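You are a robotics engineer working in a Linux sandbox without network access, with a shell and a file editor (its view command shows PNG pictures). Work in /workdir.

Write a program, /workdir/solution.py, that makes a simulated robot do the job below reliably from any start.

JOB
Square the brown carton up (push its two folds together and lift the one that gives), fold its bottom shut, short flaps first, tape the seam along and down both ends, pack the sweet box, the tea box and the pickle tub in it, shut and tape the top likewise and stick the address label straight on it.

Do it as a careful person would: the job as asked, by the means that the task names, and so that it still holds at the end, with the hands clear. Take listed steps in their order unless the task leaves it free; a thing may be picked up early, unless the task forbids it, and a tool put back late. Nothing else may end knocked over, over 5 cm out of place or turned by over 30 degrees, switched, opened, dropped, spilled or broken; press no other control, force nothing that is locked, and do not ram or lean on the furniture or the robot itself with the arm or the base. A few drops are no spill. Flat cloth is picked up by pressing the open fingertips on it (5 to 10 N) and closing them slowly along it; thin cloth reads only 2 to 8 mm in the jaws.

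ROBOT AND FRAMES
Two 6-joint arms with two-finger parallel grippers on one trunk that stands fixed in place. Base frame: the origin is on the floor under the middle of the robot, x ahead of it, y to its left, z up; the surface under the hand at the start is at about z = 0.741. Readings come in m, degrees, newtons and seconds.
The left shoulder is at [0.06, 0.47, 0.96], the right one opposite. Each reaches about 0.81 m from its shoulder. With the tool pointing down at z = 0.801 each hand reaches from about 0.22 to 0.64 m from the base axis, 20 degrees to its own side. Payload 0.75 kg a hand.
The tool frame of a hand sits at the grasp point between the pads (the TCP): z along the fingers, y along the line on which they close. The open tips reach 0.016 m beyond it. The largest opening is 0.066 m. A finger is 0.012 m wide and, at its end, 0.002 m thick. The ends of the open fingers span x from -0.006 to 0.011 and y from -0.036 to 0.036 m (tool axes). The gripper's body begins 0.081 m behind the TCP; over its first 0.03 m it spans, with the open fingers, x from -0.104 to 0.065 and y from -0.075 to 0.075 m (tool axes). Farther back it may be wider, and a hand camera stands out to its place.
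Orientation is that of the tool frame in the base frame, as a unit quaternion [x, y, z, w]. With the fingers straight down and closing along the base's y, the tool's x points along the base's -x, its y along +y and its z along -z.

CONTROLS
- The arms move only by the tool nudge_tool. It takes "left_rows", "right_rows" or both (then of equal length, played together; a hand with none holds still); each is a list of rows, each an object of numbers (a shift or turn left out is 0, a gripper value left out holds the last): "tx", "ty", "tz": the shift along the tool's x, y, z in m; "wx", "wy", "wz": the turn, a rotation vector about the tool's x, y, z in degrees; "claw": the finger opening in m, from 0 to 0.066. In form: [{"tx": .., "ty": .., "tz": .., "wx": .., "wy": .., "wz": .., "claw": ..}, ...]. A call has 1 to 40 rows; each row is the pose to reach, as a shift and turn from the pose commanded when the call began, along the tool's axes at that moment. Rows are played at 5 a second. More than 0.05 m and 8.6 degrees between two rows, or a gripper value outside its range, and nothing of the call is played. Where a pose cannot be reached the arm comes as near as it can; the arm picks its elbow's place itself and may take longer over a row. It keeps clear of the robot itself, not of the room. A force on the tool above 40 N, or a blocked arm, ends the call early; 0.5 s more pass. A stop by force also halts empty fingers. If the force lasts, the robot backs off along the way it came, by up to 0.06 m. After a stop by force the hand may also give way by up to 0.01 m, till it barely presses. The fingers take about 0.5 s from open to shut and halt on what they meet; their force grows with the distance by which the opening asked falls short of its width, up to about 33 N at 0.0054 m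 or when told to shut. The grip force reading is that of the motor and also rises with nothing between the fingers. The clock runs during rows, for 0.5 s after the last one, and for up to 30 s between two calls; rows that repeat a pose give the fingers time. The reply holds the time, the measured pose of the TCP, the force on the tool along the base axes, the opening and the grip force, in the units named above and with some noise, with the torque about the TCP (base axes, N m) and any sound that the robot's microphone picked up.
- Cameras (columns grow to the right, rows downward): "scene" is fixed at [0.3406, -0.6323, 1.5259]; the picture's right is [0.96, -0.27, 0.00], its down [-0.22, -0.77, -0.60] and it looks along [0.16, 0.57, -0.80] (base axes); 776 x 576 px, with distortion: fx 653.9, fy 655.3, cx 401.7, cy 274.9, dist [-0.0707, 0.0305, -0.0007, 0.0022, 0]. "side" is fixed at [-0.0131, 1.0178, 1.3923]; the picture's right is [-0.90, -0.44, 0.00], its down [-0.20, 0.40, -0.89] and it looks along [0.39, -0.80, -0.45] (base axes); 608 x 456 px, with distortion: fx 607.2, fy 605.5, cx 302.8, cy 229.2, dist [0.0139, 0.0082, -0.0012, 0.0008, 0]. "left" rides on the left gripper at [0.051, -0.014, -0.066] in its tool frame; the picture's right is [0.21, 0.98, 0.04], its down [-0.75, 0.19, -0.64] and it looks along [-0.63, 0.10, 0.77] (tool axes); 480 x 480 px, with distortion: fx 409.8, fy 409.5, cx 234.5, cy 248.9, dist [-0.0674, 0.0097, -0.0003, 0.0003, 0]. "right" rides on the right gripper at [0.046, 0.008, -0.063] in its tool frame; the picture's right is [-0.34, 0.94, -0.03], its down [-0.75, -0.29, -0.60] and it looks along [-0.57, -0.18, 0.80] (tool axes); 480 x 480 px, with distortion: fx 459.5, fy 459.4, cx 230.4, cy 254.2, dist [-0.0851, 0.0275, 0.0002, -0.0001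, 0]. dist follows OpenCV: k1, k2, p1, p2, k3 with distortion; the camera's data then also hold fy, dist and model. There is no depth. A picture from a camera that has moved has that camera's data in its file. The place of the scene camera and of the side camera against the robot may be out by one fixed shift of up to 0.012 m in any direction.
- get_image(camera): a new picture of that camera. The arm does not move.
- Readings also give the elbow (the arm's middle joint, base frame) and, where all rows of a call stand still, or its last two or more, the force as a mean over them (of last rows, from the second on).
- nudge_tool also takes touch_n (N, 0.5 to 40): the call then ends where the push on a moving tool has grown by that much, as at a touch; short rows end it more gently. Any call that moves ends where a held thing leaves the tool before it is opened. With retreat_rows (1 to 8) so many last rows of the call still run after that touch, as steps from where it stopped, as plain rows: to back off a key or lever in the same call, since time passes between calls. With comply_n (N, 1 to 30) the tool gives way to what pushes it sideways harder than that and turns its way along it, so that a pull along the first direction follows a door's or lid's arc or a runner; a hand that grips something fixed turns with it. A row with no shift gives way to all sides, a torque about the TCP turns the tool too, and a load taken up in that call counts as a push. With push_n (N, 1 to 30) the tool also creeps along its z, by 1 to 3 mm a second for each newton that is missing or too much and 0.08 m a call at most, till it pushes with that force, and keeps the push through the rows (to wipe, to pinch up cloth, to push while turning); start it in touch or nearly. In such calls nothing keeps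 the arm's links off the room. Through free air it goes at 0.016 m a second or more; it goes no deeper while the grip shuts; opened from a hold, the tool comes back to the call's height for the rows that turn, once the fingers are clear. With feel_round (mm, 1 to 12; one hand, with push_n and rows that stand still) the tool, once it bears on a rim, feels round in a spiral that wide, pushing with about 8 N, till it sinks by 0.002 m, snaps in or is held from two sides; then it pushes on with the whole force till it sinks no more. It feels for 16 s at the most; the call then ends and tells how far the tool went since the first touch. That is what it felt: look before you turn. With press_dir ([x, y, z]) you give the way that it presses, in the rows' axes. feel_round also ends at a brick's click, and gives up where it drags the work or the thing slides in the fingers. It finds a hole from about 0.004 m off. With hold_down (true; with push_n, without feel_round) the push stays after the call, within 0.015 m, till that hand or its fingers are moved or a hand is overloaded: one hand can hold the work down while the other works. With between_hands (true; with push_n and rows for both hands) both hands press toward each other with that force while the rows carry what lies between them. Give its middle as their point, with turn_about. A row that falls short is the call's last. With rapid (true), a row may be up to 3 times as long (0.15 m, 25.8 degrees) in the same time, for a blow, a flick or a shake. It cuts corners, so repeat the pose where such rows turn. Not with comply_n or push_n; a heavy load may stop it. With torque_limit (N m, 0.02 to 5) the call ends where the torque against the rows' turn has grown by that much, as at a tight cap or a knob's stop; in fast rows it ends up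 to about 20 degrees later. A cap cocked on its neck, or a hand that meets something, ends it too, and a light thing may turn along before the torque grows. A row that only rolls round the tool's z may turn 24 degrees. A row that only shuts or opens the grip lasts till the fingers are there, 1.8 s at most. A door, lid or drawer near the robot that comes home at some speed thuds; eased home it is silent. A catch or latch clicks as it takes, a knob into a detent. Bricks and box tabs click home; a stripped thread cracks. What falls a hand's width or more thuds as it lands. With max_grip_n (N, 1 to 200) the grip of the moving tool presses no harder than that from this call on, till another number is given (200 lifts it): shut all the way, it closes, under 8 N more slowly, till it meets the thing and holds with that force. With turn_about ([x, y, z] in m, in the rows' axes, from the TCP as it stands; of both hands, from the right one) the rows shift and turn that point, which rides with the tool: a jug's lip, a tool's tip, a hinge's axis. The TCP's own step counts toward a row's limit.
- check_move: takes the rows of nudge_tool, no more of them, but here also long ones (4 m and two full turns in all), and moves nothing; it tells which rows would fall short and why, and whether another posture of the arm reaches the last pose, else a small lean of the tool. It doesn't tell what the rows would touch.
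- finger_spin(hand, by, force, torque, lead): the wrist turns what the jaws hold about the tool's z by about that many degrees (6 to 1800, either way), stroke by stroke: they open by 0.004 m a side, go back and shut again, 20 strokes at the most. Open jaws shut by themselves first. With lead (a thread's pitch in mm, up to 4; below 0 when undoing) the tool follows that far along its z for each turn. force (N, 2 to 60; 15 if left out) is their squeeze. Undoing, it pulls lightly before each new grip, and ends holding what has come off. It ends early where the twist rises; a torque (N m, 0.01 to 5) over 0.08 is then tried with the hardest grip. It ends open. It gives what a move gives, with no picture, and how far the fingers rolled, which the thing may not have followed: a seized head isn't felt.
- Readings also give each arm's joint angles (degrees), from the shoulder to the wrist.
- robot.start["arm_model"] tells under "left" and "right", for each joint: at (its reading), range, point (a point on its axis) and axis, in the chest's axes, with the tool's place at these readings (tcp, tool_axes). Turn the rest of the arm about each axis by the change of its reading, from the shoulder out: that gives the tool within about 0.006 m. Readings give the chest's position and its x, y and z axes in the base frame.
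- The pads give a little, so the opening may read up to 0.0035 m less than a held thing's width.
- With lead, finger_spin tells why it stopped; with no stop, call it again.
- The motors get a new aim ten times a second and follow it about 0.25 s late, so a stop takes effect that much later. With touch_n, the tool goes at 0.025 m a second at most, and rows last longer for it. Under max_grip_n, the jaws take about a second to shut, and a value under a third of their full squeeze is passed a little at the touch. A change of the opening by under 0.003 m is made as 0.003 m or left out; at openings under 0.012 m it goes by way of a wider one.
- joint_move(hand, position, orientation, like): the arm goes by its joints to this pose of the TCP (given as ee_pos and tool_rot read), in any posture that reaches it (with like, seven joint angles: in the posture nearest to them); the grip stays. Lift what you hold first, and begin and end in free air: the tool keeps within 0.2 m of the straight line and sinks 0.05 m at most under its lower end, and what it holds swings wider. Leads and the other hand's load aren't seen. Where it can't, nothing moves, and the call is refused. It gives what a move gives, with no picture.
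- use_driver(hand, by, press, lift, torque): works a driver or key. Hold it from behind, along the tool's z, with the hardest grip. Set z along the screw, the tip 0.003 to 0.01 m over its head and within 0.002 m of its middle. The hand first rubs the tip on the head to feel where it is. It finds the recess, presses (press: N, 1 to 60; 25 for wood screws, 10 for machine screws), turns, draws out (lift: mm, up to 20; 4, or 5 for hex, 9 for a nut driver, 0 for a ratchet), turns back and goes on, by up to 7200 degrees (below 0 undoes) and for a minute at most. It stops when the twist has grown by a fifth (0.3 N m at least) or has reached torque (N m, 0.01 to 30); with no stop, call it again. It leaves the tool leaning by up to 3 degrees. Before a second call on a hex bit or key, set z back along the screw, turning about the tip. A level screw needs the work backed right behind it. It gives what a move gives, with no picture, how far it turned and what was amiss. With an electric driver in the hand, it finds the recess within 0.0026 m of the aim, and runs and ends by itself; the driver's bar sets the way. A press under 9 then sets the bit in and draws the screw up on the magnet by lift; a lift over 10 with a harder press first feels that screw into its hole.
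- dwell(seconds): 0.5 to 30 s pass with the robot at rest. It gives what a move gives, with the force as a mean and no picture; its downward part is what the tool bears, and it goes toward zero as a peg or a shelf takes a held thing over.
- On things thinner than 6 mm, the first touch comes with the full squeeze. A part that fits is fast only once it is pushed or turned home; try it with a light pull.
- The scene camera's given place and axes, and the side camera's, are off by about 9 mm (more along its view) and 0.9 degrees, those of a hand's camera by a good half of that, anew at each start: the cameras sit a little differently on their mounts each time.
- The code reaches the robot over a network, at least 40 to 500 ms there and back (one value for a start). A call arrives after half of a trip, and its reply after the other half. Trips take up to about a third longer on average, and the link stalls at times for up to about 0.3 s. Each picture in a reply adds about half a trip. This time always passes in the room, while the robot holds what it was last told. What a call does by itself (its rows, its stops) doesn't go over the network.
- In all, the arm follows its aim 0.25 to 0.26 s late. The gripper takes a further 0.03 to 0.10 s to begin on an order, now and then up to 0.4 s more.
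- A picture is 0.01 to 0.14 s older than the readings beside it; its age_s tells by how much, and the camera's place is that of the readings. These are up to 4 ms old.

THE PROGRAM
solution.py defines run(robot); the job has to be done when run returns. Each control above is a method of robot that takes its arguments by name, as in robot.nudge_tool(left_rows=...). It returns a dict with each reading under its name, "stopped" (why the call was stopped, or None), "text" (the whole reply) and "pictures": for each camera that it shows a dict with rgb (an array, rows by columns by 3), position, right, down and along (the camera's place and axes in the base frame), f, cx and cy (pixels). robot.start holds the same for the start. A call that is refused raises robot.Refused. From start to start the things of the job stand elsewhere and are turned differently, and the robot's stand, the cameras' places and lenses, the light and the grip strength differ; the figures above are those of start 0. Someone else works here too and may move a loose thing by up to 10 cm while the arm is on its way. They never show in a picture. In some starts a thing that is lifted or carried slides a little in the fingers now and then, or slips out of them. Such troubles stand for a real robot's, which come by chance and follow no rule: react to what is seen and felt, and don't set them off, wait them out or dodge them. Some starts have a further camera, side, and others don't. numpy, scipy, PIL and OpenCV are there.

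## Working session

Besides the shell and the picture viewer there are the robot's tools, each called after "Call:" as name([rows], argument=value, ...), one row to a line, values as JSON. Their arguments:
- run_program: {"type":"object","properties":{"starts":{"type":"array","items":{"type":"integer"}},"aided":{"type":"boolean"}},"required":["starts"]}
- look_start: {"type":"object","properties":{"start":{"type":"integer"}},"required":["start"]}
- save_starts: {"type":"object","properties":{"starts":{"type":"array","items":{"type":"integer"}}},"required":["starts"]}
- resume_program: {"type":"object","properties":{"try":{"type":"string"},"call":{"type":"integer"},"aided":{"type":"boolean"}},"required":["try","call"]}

Start 0 reads:
time: 0.0
left_ee_pos: [0.3262, 0.1372, 1.0349]
left_tool_rot: [0.002, 1.0, 0.009, -0.007]
left_ft_force: [0.0, 0.4, 0.1]
left_wrist_torque: [-0.01, -0.02, -0.04]
left_width: 0.066
left_grip_force: 0.0
left_joint angles: [51.4, 14.0, 0.0, 76.4, 0.0, 90.9, 51.1]
left_elbow: [0.1412, 0.3681, 1.237]
right_ee_pos: [0.3312, -0.1222, 1.0405]
right_tool_rot: [-0.002, 1.0, -0.009, -0.007]
right_ft_force: [-0.2, 1.1, 0.1]
right_wrist_torque: [-0.02, 0.06, -0.03]
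right_width: 0.066
right_grip_force: 0.1
right_joint angles: [52.1, 17.3, 0.0, 70.6, 0.1, 93.5, 51.8]
right_elbow: [0.15, -0.355, 1.2289]
chest position: [0.0001, 0.0001, 0.96]
chest axes: [[1.0, 0.0, 0.0], [0.0, 1.0, 0.0], [0.0, 0.0, 1.0]]
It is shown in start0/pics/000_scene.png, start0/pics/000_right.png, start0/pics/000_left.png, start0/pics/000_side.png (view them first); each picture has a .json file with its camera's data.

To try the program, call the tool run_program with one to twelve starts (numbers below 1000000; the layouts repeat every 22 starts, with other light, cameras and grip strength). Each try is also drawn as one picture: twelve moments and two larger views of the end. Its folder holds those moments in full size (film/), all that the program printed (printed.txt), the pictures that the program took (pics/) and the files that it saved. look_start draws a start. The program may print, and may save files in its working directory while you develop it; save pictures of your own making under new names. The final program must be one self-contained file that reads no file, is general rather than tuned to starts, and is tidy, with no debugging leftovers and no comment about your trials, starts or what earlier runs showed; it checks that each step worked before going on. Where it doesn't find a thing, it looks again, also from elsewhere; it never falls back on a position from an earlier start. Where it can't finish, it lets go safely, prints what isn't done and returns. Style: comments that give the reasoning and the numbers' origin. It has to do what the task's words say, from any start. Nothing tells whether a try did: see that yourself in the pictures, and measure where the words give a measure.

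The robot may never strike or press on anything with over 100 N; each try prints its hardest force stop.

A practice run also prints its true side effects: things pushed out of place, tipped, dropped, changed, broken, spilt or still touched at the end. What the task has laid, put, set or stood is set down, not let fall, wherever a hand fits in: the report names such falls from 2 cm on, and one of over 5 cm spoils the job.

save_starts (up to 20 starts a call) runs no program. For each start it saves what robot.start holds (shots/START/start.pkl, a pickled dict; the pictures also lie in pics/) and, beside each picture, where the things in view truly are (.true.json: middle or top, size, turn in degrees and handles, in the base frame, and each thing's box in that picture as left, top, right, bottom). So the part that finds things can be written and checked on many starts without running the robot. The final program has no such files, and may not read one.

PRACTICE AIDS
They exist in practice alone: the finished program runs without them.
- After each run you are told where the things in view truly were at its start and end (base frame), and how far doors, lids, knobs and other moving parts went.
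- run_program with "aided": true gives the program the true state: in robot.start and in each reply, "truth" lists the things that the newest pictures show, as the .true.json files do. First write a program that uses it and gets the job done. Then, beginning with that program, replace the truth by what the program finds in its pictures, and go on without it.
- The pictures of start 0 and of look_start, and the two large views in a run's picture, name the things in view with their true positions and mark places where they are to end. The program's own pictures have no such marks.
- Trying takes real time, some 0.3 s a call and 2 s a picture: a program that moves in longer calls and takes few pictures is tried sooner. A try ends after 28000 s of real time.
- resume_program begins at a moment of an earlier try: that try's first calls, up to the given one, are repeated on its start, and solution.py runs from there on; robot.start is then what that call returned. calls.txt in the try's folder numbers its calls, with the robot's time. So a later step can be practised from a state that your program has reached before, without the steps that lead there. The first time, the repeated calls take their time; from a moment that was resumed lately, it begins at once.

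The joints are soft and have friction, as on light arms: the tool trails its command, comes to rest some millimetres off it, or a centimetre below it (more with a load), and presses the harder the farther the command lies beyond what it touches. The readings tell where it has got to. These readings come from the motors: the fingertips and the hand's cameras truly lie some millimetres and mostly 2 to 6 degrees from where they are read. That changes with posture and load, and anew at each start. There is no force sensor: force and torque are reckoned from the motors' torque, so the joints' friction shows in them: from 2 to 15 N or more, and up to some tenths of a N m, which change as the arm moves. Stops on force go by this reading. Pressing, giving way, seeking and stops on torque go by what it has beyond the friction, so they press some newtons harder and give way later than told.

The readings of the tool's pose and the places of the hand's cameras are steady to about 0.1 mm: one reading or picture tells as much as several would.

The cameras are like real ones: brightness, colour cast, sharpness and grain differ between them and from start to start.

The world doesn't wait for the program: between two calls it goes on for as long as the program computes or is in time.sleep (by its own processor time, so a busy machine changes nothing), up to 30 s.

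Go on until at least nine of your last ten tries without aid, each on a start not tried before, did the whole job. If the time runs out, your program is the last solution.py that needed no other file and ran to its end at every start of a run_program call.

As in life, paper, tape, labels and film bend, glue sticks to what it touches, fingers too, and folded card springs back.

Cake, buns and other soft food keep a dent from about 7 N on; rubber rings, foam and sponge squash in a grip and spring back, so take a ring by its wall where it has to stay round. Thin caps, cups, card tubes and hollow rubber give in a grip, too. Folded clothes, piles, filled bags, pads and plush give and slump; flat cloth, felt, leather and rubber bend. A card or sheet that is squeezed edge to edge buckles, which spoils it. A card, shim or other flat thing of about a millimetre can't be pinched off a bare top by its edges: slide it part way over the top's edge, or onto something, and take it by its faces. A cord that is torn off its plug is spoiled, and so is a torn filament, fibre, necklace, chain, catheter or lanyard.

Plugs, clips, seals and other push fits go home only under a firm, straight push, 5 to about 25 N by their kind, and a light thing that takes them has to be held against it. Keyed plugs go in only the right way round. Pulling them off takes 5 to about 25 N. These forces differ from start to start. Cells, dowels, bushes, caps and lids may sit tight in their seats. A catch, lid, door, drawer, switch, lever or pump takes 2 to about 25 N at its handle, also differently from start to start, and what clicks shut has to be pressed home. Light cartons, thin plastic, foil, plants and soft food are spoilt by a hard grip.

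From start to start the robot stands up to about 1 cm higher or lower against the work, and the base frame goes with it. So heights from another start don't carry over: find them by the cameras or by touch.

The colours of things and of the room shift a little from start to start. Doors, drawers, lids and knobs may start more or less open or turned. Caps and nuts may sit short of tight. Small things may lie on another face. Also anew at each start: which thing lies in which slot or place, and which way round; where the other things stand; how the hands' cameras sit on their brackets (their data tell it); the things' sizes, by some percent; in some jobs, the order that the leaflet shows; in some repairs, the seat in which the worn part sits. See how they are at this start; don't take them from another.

```bash
cd /workdir; ls -laR . | head -50; cat start0/pics/*.json; nproc; free -g; python3 -V; pip list 2>/dev/null
```

```text
.:
total 16
drwxr-xr-x  4 agent agent 4096 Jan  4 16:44 .
drwxr-xr-x 22 root  root  4096 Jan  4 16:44 ..
drwxr-xr-x  2 agent agent 4096 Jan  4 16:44 pics
drwxr-xr-x  3 agent agent 4096 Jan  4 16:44 start0

./pics:
total 8
drwxr-xr-x 2 agent agent 4096 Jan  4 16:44 .
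drwxr-xr-x 4 agent agent 4096 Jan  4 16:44 ..

./start0:
total 12
drwxr-xr-x 3 agent agent 4096 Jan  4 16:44 .
drwxr-xr-x 4 agent agent 4096 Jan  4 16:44 ..
drwxr-xr-x 2 agent agent 4096 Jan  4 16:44 pics

./start0/pics:
total 1736
drwxr-xr-x 2 agent agent   4096 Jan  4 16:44 .
drwxr-xr-x 3 agent agent   4096 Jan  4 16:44 ..
-rw-r--r-- 1 agent agent    278 Jan  1  1970 000_left.json
-rw-r--r-- 1 agent agent 349910 Jan  1  1970 000_left.png
-rw-r--r-- 1 agent agent    275 Jan  1  1970 000_right.json
-rw-r--r-- 1 agent agent 354177 Jan  1  1970 000_right.png
-rw-r--r-- 1 agent agent    278 Jan  1  1970 000_scene.json
-rw-r--r-- 1 agent agent 647028 Jan  1  1970 000_scene.png
-rw-r--r-- 1 agent agent    278 Jan  1  1970 000_side.json
-rw-r--r-- 1 agent agent 395070 Jan  1  1970 000_side.png
{"position": [0.2746, 0.1224, 1.1013], "right": [-0.2107, 0.9772, -0.0237], "down": [0.7577, 0.1785, 0.6277], "along": [0.6176, 0.1143, -0.7781], "f": 409.8, "cx": 234.5, "cy": 248.9, "fy": 409.5, "dist": [-0.0674, 0.0097, -0.0003, 0.0003, 0], "model": "radial", "age_s": 0.024}{"position": [0.286, -0.1124, 1.1053], "right": [0.3382, 0.941, 0.011], "down": [0.7579, -0.2792, 0.5896], "along": [0.5579, -0.1911, -0.8076], "f": 459.5, "cx": 230.4, "cy": 254.2, "fy": 459.4, "dist": [-0.0851, 0.0275, 0.0002, -0.0001, 0], "model": "radial", "age_s": 0.04}{"position": [0.3406, -0.6323, 1.5259], "right": [0.9632, -0.2688, 0.0], "down": [-0.2159, -0.7736, -0.5957], "along": [0.1601, 0.5738, -0.8032], "f": 653.9, "cx": 401.7, "cy": 274.9, "fy": 655.3, "dist": [-0.0707, 0.0305, -0.0007, 0.0022, 0], "model": "radial", "age_s": 0.057}{"position": [-0.0131, 1.0178, 1.3923], "right": [-0.8991, -0.4377, 0.0], "down": [-0.1962, 0.4031, -0.8939], "along": [0.3913, -0.8037, -0.4483], "f": 607.2, "cx": 302.8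, "cy": 229.2, "fy": 605.5, "dist": [0.0139, 0.0082, -0.0012, 0.0008, 0], "model": "radial", "age_s": 0.042}2
               total        used        free      shared  buff/cache   available
Mem:               3           0           3           0           0           3
Swap:              0           0           0
Python 3.13.15
```

View /workdir/start0/pics/000_scene.png

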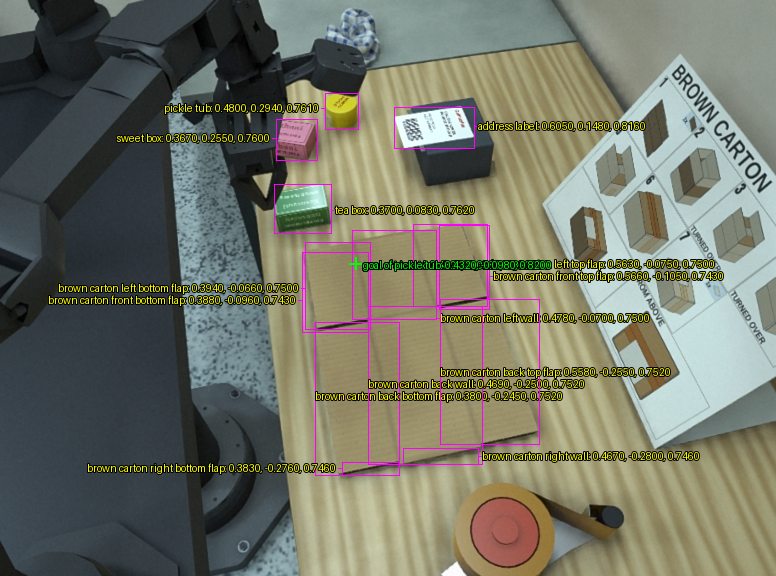

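View /workdir/start0/pics/000_right.png

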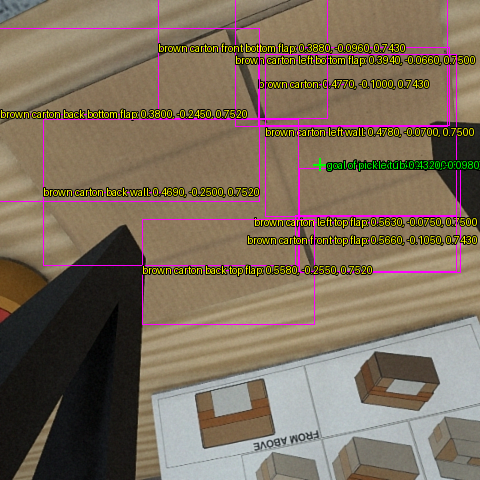

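View /workdir/start0/pics/000_left.png

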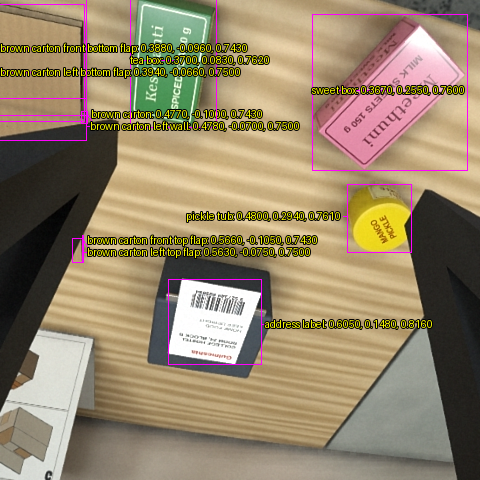

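View /workdir/start0/pics/000_side.png

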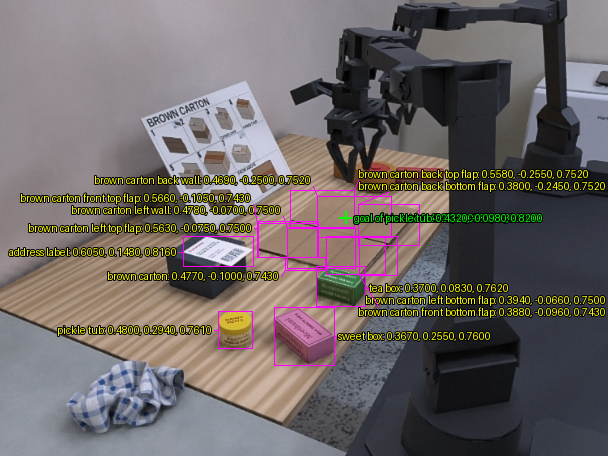

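Call:
save_starts(starts=[0,1,2,3,4,5,6,7,8,9,10,11,12,13,14,15,16,17,18,19])

```text
shots/0: start.pkl, pics/000_scene.true.json, pics/000_right.true.json, pics/000_left.true.json, pics/000_side.true.json
shots/1: start.pkl, pics/000_scene.true.json, pics/000_right.true.json, pics/000_left.true.json, pics/000_side.true.json
shots/2: start.pkl, pics/000_scene.true.json, pics/000_right.true.json, pics/000_left.true.json, pics/000_side.true.json
shots/3: start.pkl, pics/000_scene.true.json, pics/000_right.true.json, pics/000_left.true.json, pics/000_side.true.json
shots/4: start.pkl, pics/000_scene.true.json, pics/000_right.true.json, pics/000_left.true.json, pics/000_side.true.json
shots/5: start.pkl, pics/000_scene.true.json, pics/000_right.true.json, pics/000_left.true.json, pics/000_side.true.json
shots/6: start.pkl, pics/000_scene.true.json, pics/000_right.true.json, pics/000_left.true.json, pics/000_side.true.json
shots/7: start.pkl, pics/000_scene.true.json, pics/000_right.true.json, pics/000_left.true.json, pics/000_side.true.json
shots/8: start.pkl, pics/000_scene.true.json, pics/000_right.true.json, pics/000_left.true.json, pics/000_side.true.json
shots/9: start.pkl, pics/000_scene.true.json, pics/000_right.true.json, pics/000_left.true.json, pics/000_side.true.json
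shots/10: start.pkl, pics/000_scene.true.json, pics/000_right.true.json, pics/000_left.true.json, pics/000_side.true.json
shots/11: start.pkl, pics/000_scene.true.json, pics/000_right.true.json, pics/000_left.true.json, pics/000_side.true.json
shots/12: start.pkl, pics/000_scene.true.json, pics/000_right.true.json, pics/000_left.true.json, pics/000_side.true.json
shots/13: start.pkl, pics/000_scene.true.json, pics/000_right.true.json, pics/000_left.true.json, pics/000_side.true.json
shots/14: start.pkl, pics/000_scene.true.json, pics/000_right.true.json, pics/000_left.true.json, pics/000_side.true.json
shots/15: start.pkl, pics/000_scene.true.json, pics/000_right.true.json, pics/000_left.true.json, pics/000_side.true.json
shots/16: start.pkl, pics/000_scene.true.json, pics/000_right.true.json, pics/000_left.true.json, pics/000_side.true.json
shots/17: start.pkl, pics/000_scene.true.json, pics/000_right.true.json, pics/000_left.true.json, pics/000_side.true.json
shots/18: start.pkl, pics/000_scene.true.json, pics/000_right.true.json, pics/000_left.true.json, pics/000_side.true.json
shots/19: start.pkl, pics/000_scene.true.json, pics/000_right.true.json, pics/000_left.true.json, pics/000_side.true.json
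```

```bash
cd /workdir; ls -R shots/0; cat shots/0/pics/*scene*.true.json; python3 -c "import numpy,scipy,cv2,PIL;print(numpy.__version__,scipy.__version__,cv2.__version__)"; python3 -c "import mujoco"; python3 -c "import matplotlib"; which gcc g++ cc
```

```text
shots/0:
pics
start.pkl

shots/0/pics:
000_left.json
000_left.png
000_left.true.json
000_right.json
000_right.png
000_right.true.json
000_scene.json
000_scene.png
000_scene.true.json
000_side.json
000_side.png
000_side.true.json
{"time_s": 0.0, "things": [{"name": "brown carton", "centre": [0.477, -0.1, 0.743], "size": [0.21, 0.101, 0.004], "yaw": -93.0, "tilt": 0, "foot_top_z": [0.741, 0.745]}, {"name": "sweet box", "centre": [0.367, 0.255, 0.76], "size": [0.103, 0.055, 0.037], "yaw": -28.0, "tilt": 0, "foot_top_z": [0.741, 0.778], "box": [276, 119, 317, 160]}, {"name": "brown carton inside", "top": [0.432, -0.098, 0.82], "size": [0.198, 0.138], "yaw": -93.0}, {"name": "tea box", "centre": [0.37, 0.083, 0.762], "size": [0.082, 0.051, 0.041], "yaw": 177.0, "tilt": 0, "foot_top_z": [0.741, 0.782], "box": [274, 184, 331, 233]}, {"name": "pickle tub", "centre": [0.48, 0.294, 0.761], "size": [0.057, 0.057, 0.04], "yaw": -135.0, "tilt": 0, "foot_top_z": [0.741, 0.781], "box": [325, 93, 358, 129]}, {"name": "address label", "centre": [0.605, 0.148, 0.816], "size": [0.076, 0.114, 0.0], "yaw": -93.0, "tilt": 0, "foot_top_z": [0.816, 0.817], "box": [394, 107, 474, 148]}, {"name": "brown carton left bottom flap", "centre": [0.394, -0.066, 0.75], "handles": [[0.363, -0.088, 0.75]], "moves": "turns", "axis": [-0.05, -1.0, 0.03], "pivot": [0.432, -0.068, 0.75], "now": 0.0, "shut_open": [90.0, 0.0], "box": [305, 242, 370, 329]}, {"name": "brown carton front bottom flap", "centre": [0.388, -0.096, 0.743], "handles": [[0.36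, -0.06, 0.743]], "moves": "turns", "axis": [0.05, 1.0, 0.0], "pivot": [0.426, -0.098, 0.743], "now": 0.0, "shut_open": [90.0, 0.0], "box": [302, 252, 368, 332]}, {"name": "brown carton back bottom flap", "centre": [0.38, -0.245, 0.752], "handles": [[0.349, -0.278, 0.752]], "moves": "turns", "axis": [-0.05, -1.0, 0.0], "pivot": [0.418, -0.247, 0.752], "now": 0.0, "shut_open": [90.0, 0.0], "box": [315, 322, 399, 475]}, {"name": "brown carton left wall", "centre": [0.478, -0.07, 0.75], "moves": "turns", "axis": [-1.0, 0.05, 0.0], "pivot": [0.474, -0.145, 0.75], "now": 2.0, "shut_open": [90.0, 0.0], "box": [352, 230, 436, 319]}, {"name": "brown carton right bottom flap", "centre": [0.383, -0.276, 0.746], "handles": [[0.354, -0.25, 0.745]], "moves": "turns", "axis": [0.05, 1.0, -0.03], "pivot": [0.421, -0.278, 0.746], "now": -0.0, "shut_open": [90.0, 0.0], "box": [342, 462, 399, 475]}, {"name": "brown carton back wall", "centre": [0.469, -0.25, 0.752], "moves": "turns", "axis": [-1.0, 0.05, 0.0], "pivot": [0.464, -0.355, 0.75], "now": 178.0, "shut_open": [90.0, 0.0], "box": [368, 306, 482, 464]}, {"name": "brown carton right wall", "centre": [0.467, -0.28, 0.746], "moves": "turns", "axis": [-1.0, 0.05, 0.0], "pivot": [0.471, -0.205, 0.745], "now": 2.0, "shut_open": [90.0, 0.0], "box": [403, 448, 478, 464]}, {"name": "brown carton left top flap", "centre": [0.563, -0.075, 0.75], "handles": [[0.593, -0.076, 0.75]], "moves": "turns", "axis": [0.05, 1.0, -0.03], "pivot": [0.525, -0.073, 0.75], "now": 0.0, "shut_open": [90.0, 0.0], "box": [413, 224, 487, 306]}, {"name": "brown carton front top flap", "centre": [0.566, -0.105, 0.743], "handles": [[0.595, -0.106, 0.743]], "moves": "turns", "axis": [-0.05, -1.0, 0.0], "pivot": [0.527, -0.103, 0.743], "now": 0.0, "shut_open": [90.0,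 0.0], "box": [439, 225, 489, 309]}, {"name": "brown carton back top flap", "centre": [0.558, -0.255, 0.752], "handles": [[0.587, -0.256, 0.752]], "moves": "turns", "axis": [0.05, 1.0, 0.0], "pivot": [0.52, -0.253, 0.752], "now": 0.0, "shut_open": [90.0, 0.0], "box": [440, 299, 539, 444]}]}2.3.5 1.16.1 4.12.0Traceback (most recent call last):
  File "<string>", line 1, in <module>
    import matplotlib
ModuleNotFoundError: No module named 'matplotlib'
which: no gcc in (/usr/local/sbin:/usr/local/bin:/usr/sbin:/usr/bin:/sbin:/bin)
which: no g++ in (/usr/local/sbin:/usr/local/bin:/usr/sbin:/usr/bin:/sbin:/bin)
which: no cc in (/usr/local/sbin:/usr/local/bin:/usr/sbin:/usr/bin:/sbin:/bin)
```

```bash
cd /workdir; python3 - <<'E'
import pickle, json, numpy as np
s=pickle.load(open('shots/0/start.pkl','rb'))
for k,v in s.items():
    if k=='pictures':
        for c,p in v.items(): print(c,{a:(b if a!='rgb' else b.shape) for a,b in p.items()})
    else: print(k,':',v)
E
for c in right left side; do echo; echo $c; python3 -c "
import json
for t in json.load(open('shots/0/pics/000_$c.true.json'))['things']: print(t)"; done
```

```text
stopped : None
text : time: 0.0
left_ee_pos: [0.3262, 0.1372, 1.0349]
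left_tool_rot: [0.002, 1.0, 0.009, -0.007]
left_ft_force: [0.0, 0.4, 0.1]
left_wrist_torque: [-0.01, -0.02, -0.04]
left_width: 0.066
left_grip_force: 0.0
left_joint angles: [51.4, 14.0, 0.0, 76.4, 0.0, 90.9, 51.1]
left_elbow: [0.1412, 0.3681, 1.237]
right_ee_pos: [0.3312, -0.1222, 1.0405]
right_tool_rot: [-0.002, 1.0, -0.009, -0.007]
right_ft_force: [-0.2, 1.1, 0.1]
right_wrist_torque: [-0.02, 0.06, -0.03]
right_width: 0.066
right_grip_force: 0.1
right_joint angles: [52.1, 17.3, 0.0, 70.6, 0.1, 93.5, 51.8]
right_elbow: [0.15, -0.355, 1.2289]
chest position: [0.0001, 0.0001, 0.96]
chest axes: [[1.0, 0.0, 0.0], [0.0, 1.0, 0.0], [0.0, 0.0, 1.0]]
time : 0.0
left_ee_pos : [0.3262, 0.1372, 1.0349]
left_tool_rot : [0.002, 1.0, 0.009, -0.007]
left_ft_force : [0.0, 0.4, 0.1]
left_wrist_torque : [-0.01, -0.02, -0.04]
left_width : 0.066
left_grip_force : 0.0
left_joint angles : [51.4, 14.0, 0.0, 76.4, 0.0, 90.9, 51.1]
left_elbow : [0.1412, 0.3681, 1.237]
right_ee_pos : [0.3312, -0.1222, 1.0405]
right_tool_rot : [-0.002, 1.0, -0.009, -0.007]
right_ft_force : [-0.2, 1.1, 0.1]
right_wrist_torque : [-0.02, 0.06, -0.03]
right_width : 0.066
right_grip_force : 0.1
right_joint angles : [52.1, 17.3, 0.0, 70.6, 0.1, 93.5, 51.8]
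right_elbow : [0.15, -0.355, 1.2289]
chest position : [0.0001, 0.0001, 0.96]
chest axes : [[1.0, 0.0, 0.0], [0.0, 1.0, 0.0], [0.0, 0.0, 1.0]]
scene {'position': array([ 0.3406, -0.6323,  1.5259]), 'right': array([ 0.9632, -0.2688,  0.    ]), 'down': array([-0.2159, -0.7736, -0.5957]), 'along': array([ 0.1601,  0.5738, -0.8032]), 'f': 653.9, 'cx': 401.7, 'cy': 274.9, 'fy': 655.3, 'dist': array([-0.0707,  0.0305, -0.0007,  0.0022,  0.    ]), 'model': 'radial', 'age_s': 0.057, 'rgb': (576, 776, 3)}
right {'position': array([ 0.286 , -0.1124,  1.1053]), 'right': array([0.3382, 0.941 , 0.011 ]), 'down': array([ 0.7579, -0.2792,  0.5896]), 'along': array([ 0.5579, -0.1911, -0.8076]), 'f': 459.5, 'cx': 230.4, 'cy': 254.2, 'fy': 459.4, 'dist': array([-0.0851,  0.0275,  0.0002, -0.0001,  0.    ]), 'model': 'radial', 'age_s': 0.04, 'rgb': (480, 480, 3)}
left {'position': array([0.2746, 0.1224, 1.1013]), 'right': array([-0.2107,  0.9772, -0.0237]), 'down': array([0.7577, 0.1785, 0.6277]), 'along': array([ 0.6176,  0.1143, -0.7781]), 'f': 409.8, 'cx': 234.5, 'cy': 248.9, 'fy': 409.5, 'dist': array([-0.0674,  0.0097, -0.0003,  0.0003,  0.    ]), 'model': 'radial', 'age_s': 0.024, 'rgb': (480, 480, 3)}
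side {'position': array([-0.0131,  1.0178,  1.3923]), 'right': array([-0.8991, -0.4377,  0.    ]), 'down': array([-0.1962,  0.4031, -0.8939]), 'along': array([ 0.3913, -0.8037, -0.4483]), 'f': 607.2, 'cx': 302.8, 'cy': 229.2, 'fy': 605.5, 'dist': array([ 0.0139,  0.0082, -0.0012,  0.0008,  0.    ]), 'model': 'radial', 'age_s': 0.042, 'rgb': (456, 608, 3)}
arm_model : {'left': {'at': [51.36, 14.0, 0.01, 76.39, 0.04, 90.88, 51.08], 'range': [[-175.0, 175.0], [-104.0, 70.0], [0.0, 0.0], [2.0, 178.0], [-175.0, 175.0], [-105.0, 126.0], [-175.0, 175.0]], 'point': [[0.06, 0.47, -0.0481], [0.06, 0.47, 0.0], [0.06, 0.47, 0.0], [0.1414, 0.3682, 0.2767], [0.2663, 0.212, 0.2753], [0.3287, 0.1338, 0.2746], [0.3272, 0.1356, 0.1699]], 'axis': [[0.0, 0.0, -1.0], [0.7811, 0.6244, 0.0], [0.0, 0.0, 0.0], [0.7811, 0.6244, 0.0], [-0.6244, 0.7811, 0.0069], [0.7811, 0.6244, -0.0006], [0.0143, -0.0169, 0.9998]], 'slides': [False, False, False, False, False, False, False], 'tcp': [0.3259, 0.1372, 0.0749], 'tool_axes': [[-0.9999, 0.0039, 0.0136], [0.0042, 0.9998, 0.0169], [-0.0135, 0.0169, -0.9998]]}, 'right': {'at': [52.05, 17.26, 0.0, 70.58, 0.05, 93.45, 51.77], 'range': [[-175.0, 175.0], [-104.0, 70.0], [0.0, 0.0], [2.0, 178.0], [-175.0, 175.0], [-105.0, 126.0], [-175.0, 175.0]], 'point': [[0.06, -0.47, -0.048], [0.06, -0.47, 0.0], [0.06, -0.47, 0.0], [0.1497, -0.355, 0.2688], [0.2726, -0.1974, 0.2764], [0.3341, -0.1186, 0.2801], [0.3325, -0.1204, 0.1754]], 'axis': [[0.0, 0.0, 1.0], [-0.7886, 0.615, 0.0], [0.0, 0.0, 0.0], [-0.7886, 0.615, 0.0], [0.6145, 0.788, 0.0376], [-0.7886, 0.6149, 0.001], [-0.0146, -0.0172, -0.9997]], 'slides': [False, False, False, False, False, False, False], 'tcp': [0.3312, -0.122, 0.0804], 'tool_axes': [[-0.9999, -0.0041, 0.0139], [-0.0043, 0.9998, -0.0171], [-0.0138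, -0.0172, -0.9998]]}}

right
{'name': 'brown carton', 'centre': [0.477, -0.1, 0.743], 'size': [0.21, 0.101, 0.004], 'yaw': -93.0, 'tilt': 0, 'foot_top_z': [0.741, 0.745], 'box': [258, 47, 449, 125]}
{'name': 'sweet box', 'centre': [0.367, 0.255, 0.76], 'size': [0.103, 0.055, 0.037], 'yaw': -28.0, 'tilt': 0, 'foot_top_z': [0.741, 0.778]}
{'name': 'brown carton inside', 'top': [0.432, -0.098, 0.82], 'size': [0.198, 0.138], 'yaw': -93.0}
{'name': 'tea box', 'centre': [0.37, 0.083, 0.762], 'size': [0.082, 0.051, 0.041], 'yaw': 177.0, 'tilt': 0, 'foot_top_z': [0.741, 0.782]}
{'name': 'pickle tub', 'centre': [0.48, 0.294, 0.761], 'size': [0.057, 0.057, 0.04], 'yaw': -135.0, 'tilt': 0, 'foot_top_z': [0.741, 0.781]}
{'name': 'address label', 'centre': [0.605, 0.148, 0.816], 'size': [0.076, 0.114, 0.0], 'yaw': -93.0, 'tilt': 0, 'foot_top_z': [0.816, 0.817]}
{'name': 'brown carton left bottom flap', 'centre': [0.394, -0.066, 0.75], 'handles': [[0.363, -0.088, 0.75]], 'moves': 'turns', 'axis': [-0.05, -1.0, 0.03], 'pivot': [0.432, -0.068, 0.75], 'now': 0.0, 'shut_open': [90.0, 0.0], 'box': [235, -7, 447, 126]}
{'name': 'brown carton front bottom flap', 'centre': [0.388, -0.096, 0.743], 'handles': [[0.36, -0.06, 0.743]], 'moves': 'turns', 'axis': [0.05, 1.0, 0.0], 'pivot': [0.426, -0.098, 0.743], 'now': 0.0, 'shut_open': [90.0, 0.0], 'box': [158, -6, 327, 118]}
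{'name': 'brown carton back bottom flap', 'centre': [0.38, -0.245, 0.752], 'handles': [[0.349, -0.278, 0.752]], 'moves': 'turns', 'axis': [-0.05, -1.0, 0.0], 'pivot': [0.418, -0.247, 0.752], 'now': 0.0, 'shut_open': [90.0, 0.0], 'box': [-7, 28, 259, 201]}
{'name': 'brown carton left wall', 'centre': [0.478, -0.07, 0.75], 'moves': 'turns', 'axis': [-1.0, 0.05, 0.0], 'pivot': [0.474, -0.145, 0.75], 'now': 2.0, 'shut_open': [90.0, 0.0], 'box': [265, 54, 456, 216]}
{'name': 'brown carton right bottom flap', 'centre': [0.383, -0.276, 0.746], 'handles': [[0.354, -0.25, 0.745]], 'moves': 'turns', 'axis': [0.05, 1.0, -0.03], 'pivot': [0.421, -0.278, 0.746], 'now': -0.0, 'shut_open': [90.0, 0.0]}
{'name': 'brown carton back wall', 'centre': [0.469, -0.25, 0.752], 'moves': 'turns', 'axis': [-1.0, 0.05, 0.0], 'pivot': [0.464, -0.355, 0.75], 'now': 178.0, 'shut_open': [90.0, 0.0], 'box': [43, 119, 298, 265]}
{'name': 'brown carton right wall', 'centre': [0.467, -0.28, 0.746], 'moves': 'turns', 'axis': [-1.0, 0.05, 0.0], 'pivot': [0.471, -0.205, 0.745], 'now': 2.0, 'shut_open': [90.0, 0.0]}
{'name': 'brown carton left top flap', 'centre': [0.563, -0.075, 0.75], 'handles': [[0.593, -0.076, 0.75]], 'moves': 'turns', 'axis': [0.05, 1.0, -0.03], 'pivot': [0.525, -0.073, 0.75], 'now': 0.0, 'shut_open': [90.0, 0.0], 'box': [299, 168, 460, 272]}
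{'name': 'brown carton front top flap', 'centre': [0.566, -0.105, 0.743], 'handles': [[0.595, -0.106, 0.743]], 'moves': 'turns', 'axis': [-0.05, -1.0, 0.0], 'pivot': [0.527, -0.103, 0.743], 'now': 0.0, 'shut_open': [90.0, 0.0], 'box': [295, 215, 456, 271]}
{'name': 'brown carton back top flap', 'centre': [0.558, -0.255, 0.752], 'handles': [[0.587, -0.256, 0.752]], 'moves': 'turns', 'axis': [0.05, 1.0, 0.0], 'pivot': [0.52, -0.253, 0.752], 'now': 0.0, 'shut_open': [90.0, 0.0], 'box': [142, 219, 314, 324]}

left
{'name': 'brown carton', 'centre': [0.477, -0.1, 0.743], 'size': [0.21, 0.101, 0.004], 'yaw': -93.0, 'tilt': 0, 'foot_top_z': [0.741, 0.745], 'box': [81, 111, 87, 123]}
{'name': 'sweet box', 'centre': [0.367, 0.255, 0.76], 'size': [0.103, 0.055, 0.037], 'yaw': -28.0, 'tilt': 0, 'foot_top_z': [0.741, 0.778], 'box': [312, 14, 467, 170]}
{'name': 'brown carton inside', 'top': [0.432, -0.098, 0.82], 'size': [0.198, 0.138], 'yaw': -93.0}
{'name': 'tea box', 'centre': [0.37, 0.083, 0.762], 'size': [0.082, 0.051, 0.041], 'yaw': 177.0, 'tilt': 0, 'foot_top_z': [0.741, 0.782], 'box': [130, -7, 216, 127]}
{'name': 'pickle tub', 'centre': [0.48, 0.294, 0.761], 'size': [0.057, 0.057, 0.04], 'yaw': -135.0, 'tilt': 0, 'foot_top_z': [0.741, 0.781], 'box': [347, 184, 411, 252]}
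{'name': 'address label', 'centre': [0.605, 0.148, 0.816], 'size': [0.076, 0.114, 0.0], 'yaw': -93.0, 'tilt': 0, 'foot_top_z': [0.816, 0.817], 'box': [168, 279, 261, 364]}
{'name': 'brown carton left bottom flap', 'centre': [0.394, -0.066, 0.75], 'handles': [[0.363, -0.088, 0.75]], 'moves': 'turns', 'axis': [-0.05, -1.0, 0.03], 'pivot': [0.432, -0.068, 0.75], 'now': 0.0, 'shut_open': [90.0, 0.0], 'box': [-20, 4, 84, 121]}
{'name': 'brown carton front bottom flap', 'centre': [0.388, -0.096, 0.743], 'handles': [[0.36, -0.06, 0.743]], 'moves': 'turns', 'axis': [0.05, 1.0, 0.0], 'pivot': [0.426, -0.098, 0.743], 'now': 0.0, 'shut_open': [90.0, 0.0], 'box': [-20, -3, 86, 115]}
{'name': 'brown carton back bottom flap', 'centre': [0.38, -0.245, 0.752], 'handles': [[0.349, -0.278, 0.752]], 'moves': 'turns', 'axis': [-0.05, -1.0, 0.0], 'pivot': [0.418, -0.247, 0.752], 'now': 0.0, 'shut_open': [90.0, 0.0]}
{'name': 'brown carton left wall', 'centre': [0.478, -0.07, 0.75], 'moves': 'turns', 'axis': [-1.0, 0.05, 0.0], 'pivot': [0.474, -0.145, 0.75], 'now': 2.0, 'shut_open': [90.0, 0.0], 'box': [-20, 98, 86, 140]}
{'name': 'brown carton right bottom flap', 'centre': [0.383, -0.276, 0.746], 'handles': [[0.354, -0.25, 0.745]], 'moves': 'turns', 'axis': [0.05, 1.0, -0.03], 'pivot': [0.421, -0.278, 0.746], 'now': -0.0, 'shut_open': [90.0, 0.0]}
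{'name': 'brown carton back wall', 'centre': [0.469, -0.25, 0.752], 'moves': 'turns', 'axis': [-1.0, 0.05, 0.0], 'pivot': [0.464, -0.355, 0.75], 'now': 178.0, 'shut_open': [90.0, 0.0]}
{'name': 'brown carton right wall', 'centre': [0.467, -0.28, 0.746], 'moves': 'turns', 'axis': [-1.0, 0.05, 0.0], 'pivot': [0.471, -0.205, 0.745], 'now': 2.0, 'shut_open': [90.0, 0.0]}
{'name': 'brown carton left top flap', 'centre': [0.563, -0.075, 0.75], 'handles': [[0.593, -0.076, 0.75]], 'moves': 'turns', 'axis': [0.05, 1.0, -0.03], 'pivot': [0.525, -0.073, 0.75], 'now': 0.0, 'shut_open': [90.0, 0.0], 'box': [72, 238, 83, 262]}
{'name': 'brown carton front top flap', 'centre': [0.566, -0.105, 0.743], 'handles': [[0.595, -0.106, 0.743]], 'moves': 'turns', 'axis': [-0.05, -1.0, 0.0], 'pivot': [0.527, -0.103, 0.743], 'now': 0.0, 'shut_open': [90.0, 0.0], 'box': [82, 235, 83, 262]}
{'name': 'brown carton back top flap', 'centre': [0.558, -0.255, 0.752], 'handles': [[0.587, -0.256, 0.752]], 'moves': 'turns', 'axis': [0.05, 1.0, 0.0], 'pivot': [0.52, -0.253, 0.752], 'now': 0.0, 'shut_open': [90.0, 0.0]}

side
{'name': 'brown carton', 'centre': [0.477, -0.1, 0.743], 'size': [0.21, 0.101, 0.004], 'yaw': -93.0, 'tilt': 0, 'foot_top_z': [0.741, 0.745], 'box': [285, 257, 325, 270]}
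{'name': 'sweet box', 'centre': [0.367, 0.255, 0.76], 'size': [0.103, 0.055, 0.037], 'yaw': -28.0, 'tilt': 0, 'foot_top_z': [0.741, 0.778], 'box': [274, 307, 334, 365]}
{'name': 'brown carton inside', 'top': [0.432, -0.098, 0.82], 'size': [0.198, 0.138], 'yaw': -93.0}
{'name': 'tea box', 'centre': [0.37, 0.083, 0.762], 'size': [0.082, 0.051, 0.041], 'yaw': 177.0, 'tilt': 0, 'foot_top_z': [0.741, 0.782], 'box': [316, 266, 365, 306]}
{'name': 'pickle tub', 'centre': [0.48, 0.294, 0.761], 'size': [0.057, 0.057, 0.04], 'yaw': -135.0, 'tilt': 0, 'foot_top_z': [0.741, 0.781], 'box': [218, 311, 252, 348]}
{'name': 'address label', 'centre': [0.605, 0.148, 0.816], 'size': [0.076, 0.114, 0.0], 'yaw': -93.0, 'tilt': 0, 'foot_top_z': [0.816, 0.817], 'box': [183, 236, 253, 266]}
{'name': 'brown carton left bottom flap', 'centre': [0.394, -0.066, 0.75], 'handles': [[0.363, -0.088, 0.75]], 'moves': 'turns', 'axis': [-0.05, -1.0, 0.03], 'pivot': [0.432, -0.068, 0.75], 'now': 0.0, 'shut_open': [90.0, 0.0], 'box': [326, 236, 385, 274]}
{'name': 'brown carton front bottom flap', 'centre': [0.388, -0.096, 0.743], 'handles': [[0.36, -0.06, 0.743]], 'moves': 'turns', 'axis': [0.05, 1.0, 0.0], 'pivot': [0.426, -0.098, 0.743], 'now': 0.0, 'shut_open': [90.0, 0.0], 'box': [359, 236, 397, 275]}
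{'name': 'brown carton back bottom flap', 'centre': [0.38, -0.245, 0.752], 'handles': [[0.349, -0.278, 0.752]], 'moves': 'turns', 'axis': [-0.05, -1.0, 0.0], 'pivot': [0.418, -0.247, 0.752], 'now': 0.0, 'shut_open': [90.0, 0.0], 'box': [358, 204, 419, 245]}
{'name': 'brown carton left wall', 'centre': [0.478, -0.07, 0.75], 'moves': 'turns', 'axis': [-1.0, 0.05, 0.0], 'pivot': [0.474, -0.145, 0.75], 'now': 2.0, 'shut_open': [90.0, 0.0], 'box': [287, 228, 355, 268]}
{'name': 'brown carton right bottom flap', 'centre': [0.383, -0.276, 0.746], 'handles': [[0.354, -0.25, 0.745]], 'moves': 'turns', 'axis': [0.05, 1.0, -0.03], 'pivot': [0.421, -0.278, 0.746], 'now': -0.0, 'shut_open': [90.0, 0.0]}
{'name': 'brown carton back wall', 'centre': [0.469, -0.25, 0.752], 'moves': 'turns', 'axis': [-1.0, 0.05, 0.0], 'pivot': [0.464, -0.355, 0.75], 'now': 178.0, 'shut_open': [90.0, 0.0], 'box': [317, 196, 391, 237]}
{'name': 'brown carton right wall', 'centre': [0.467, -0.28, 0.746], 'moves': 'turns', 'axis': [-1.0, 0.05, 0.0], 'pivot': [0.471, -0.205, 0.745], 'now': 2.0, 'shut_open': [90.0, 0.0]}
{'name': 'brown carton left top flap', 'centre': [0.563, -0.075, 0.75], 'handles': [[0.593, -0.076, 0.75]], 'moves': 'turns', 'axis': [0.05, 1.0, -0.03], 'pivot': [0.525, -0.073, 0.75], 'now': 0.0, 'shut_open': [90.0, 0.0], 'box': [258, 221, 318, 257]}
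{'name': 'brown carton front top flap', 'centre': [0.566, -0.105, 0.743], 'handles': [[0.595, -0.106, 0.743]], 'moves': 'turns', 'axis': [-0.05, -1.0, 0.0], 'pivot': [0.527, -0.103, 0.743], 'now': 0.0, 'shut_open': [90.0, 0.0], 'box': [257, 223, 317, 257]}
{'name': 'brown carton back top flap', 'centre': [0.558, -0.255, 0.752], 'handles': [[0.587, -0.256, 0.752]], 'moves': 'turns', 'axis': [0.05, 1.0, 0.0], 'pivot': [0.52, -0.253, 0.752], 'now': 0.0, 'shut_open': [90.0, 0.0], 'box': [290, 190, 354, 227]}
```

```bash
cd /workdir; mkdir -p v; python3 - <<'E'
from PIL import Image
im=Image.open('shots/0/pics/000_scene.png'); im.resize((im.width*2,im.height*2),Image.LANCZOS).save('v/a.png')
W=Image.new('RGB',(4*466,3*346))
for i in range(12):
    W.paste(Image.open(f'shots/{i+1}/pics/000_scene.png').resize((466,346),Image.LANCZOS),((i%4)*466,(i//4)*346))
W.save('v/b.png')
E
```

```text
(no output)
```

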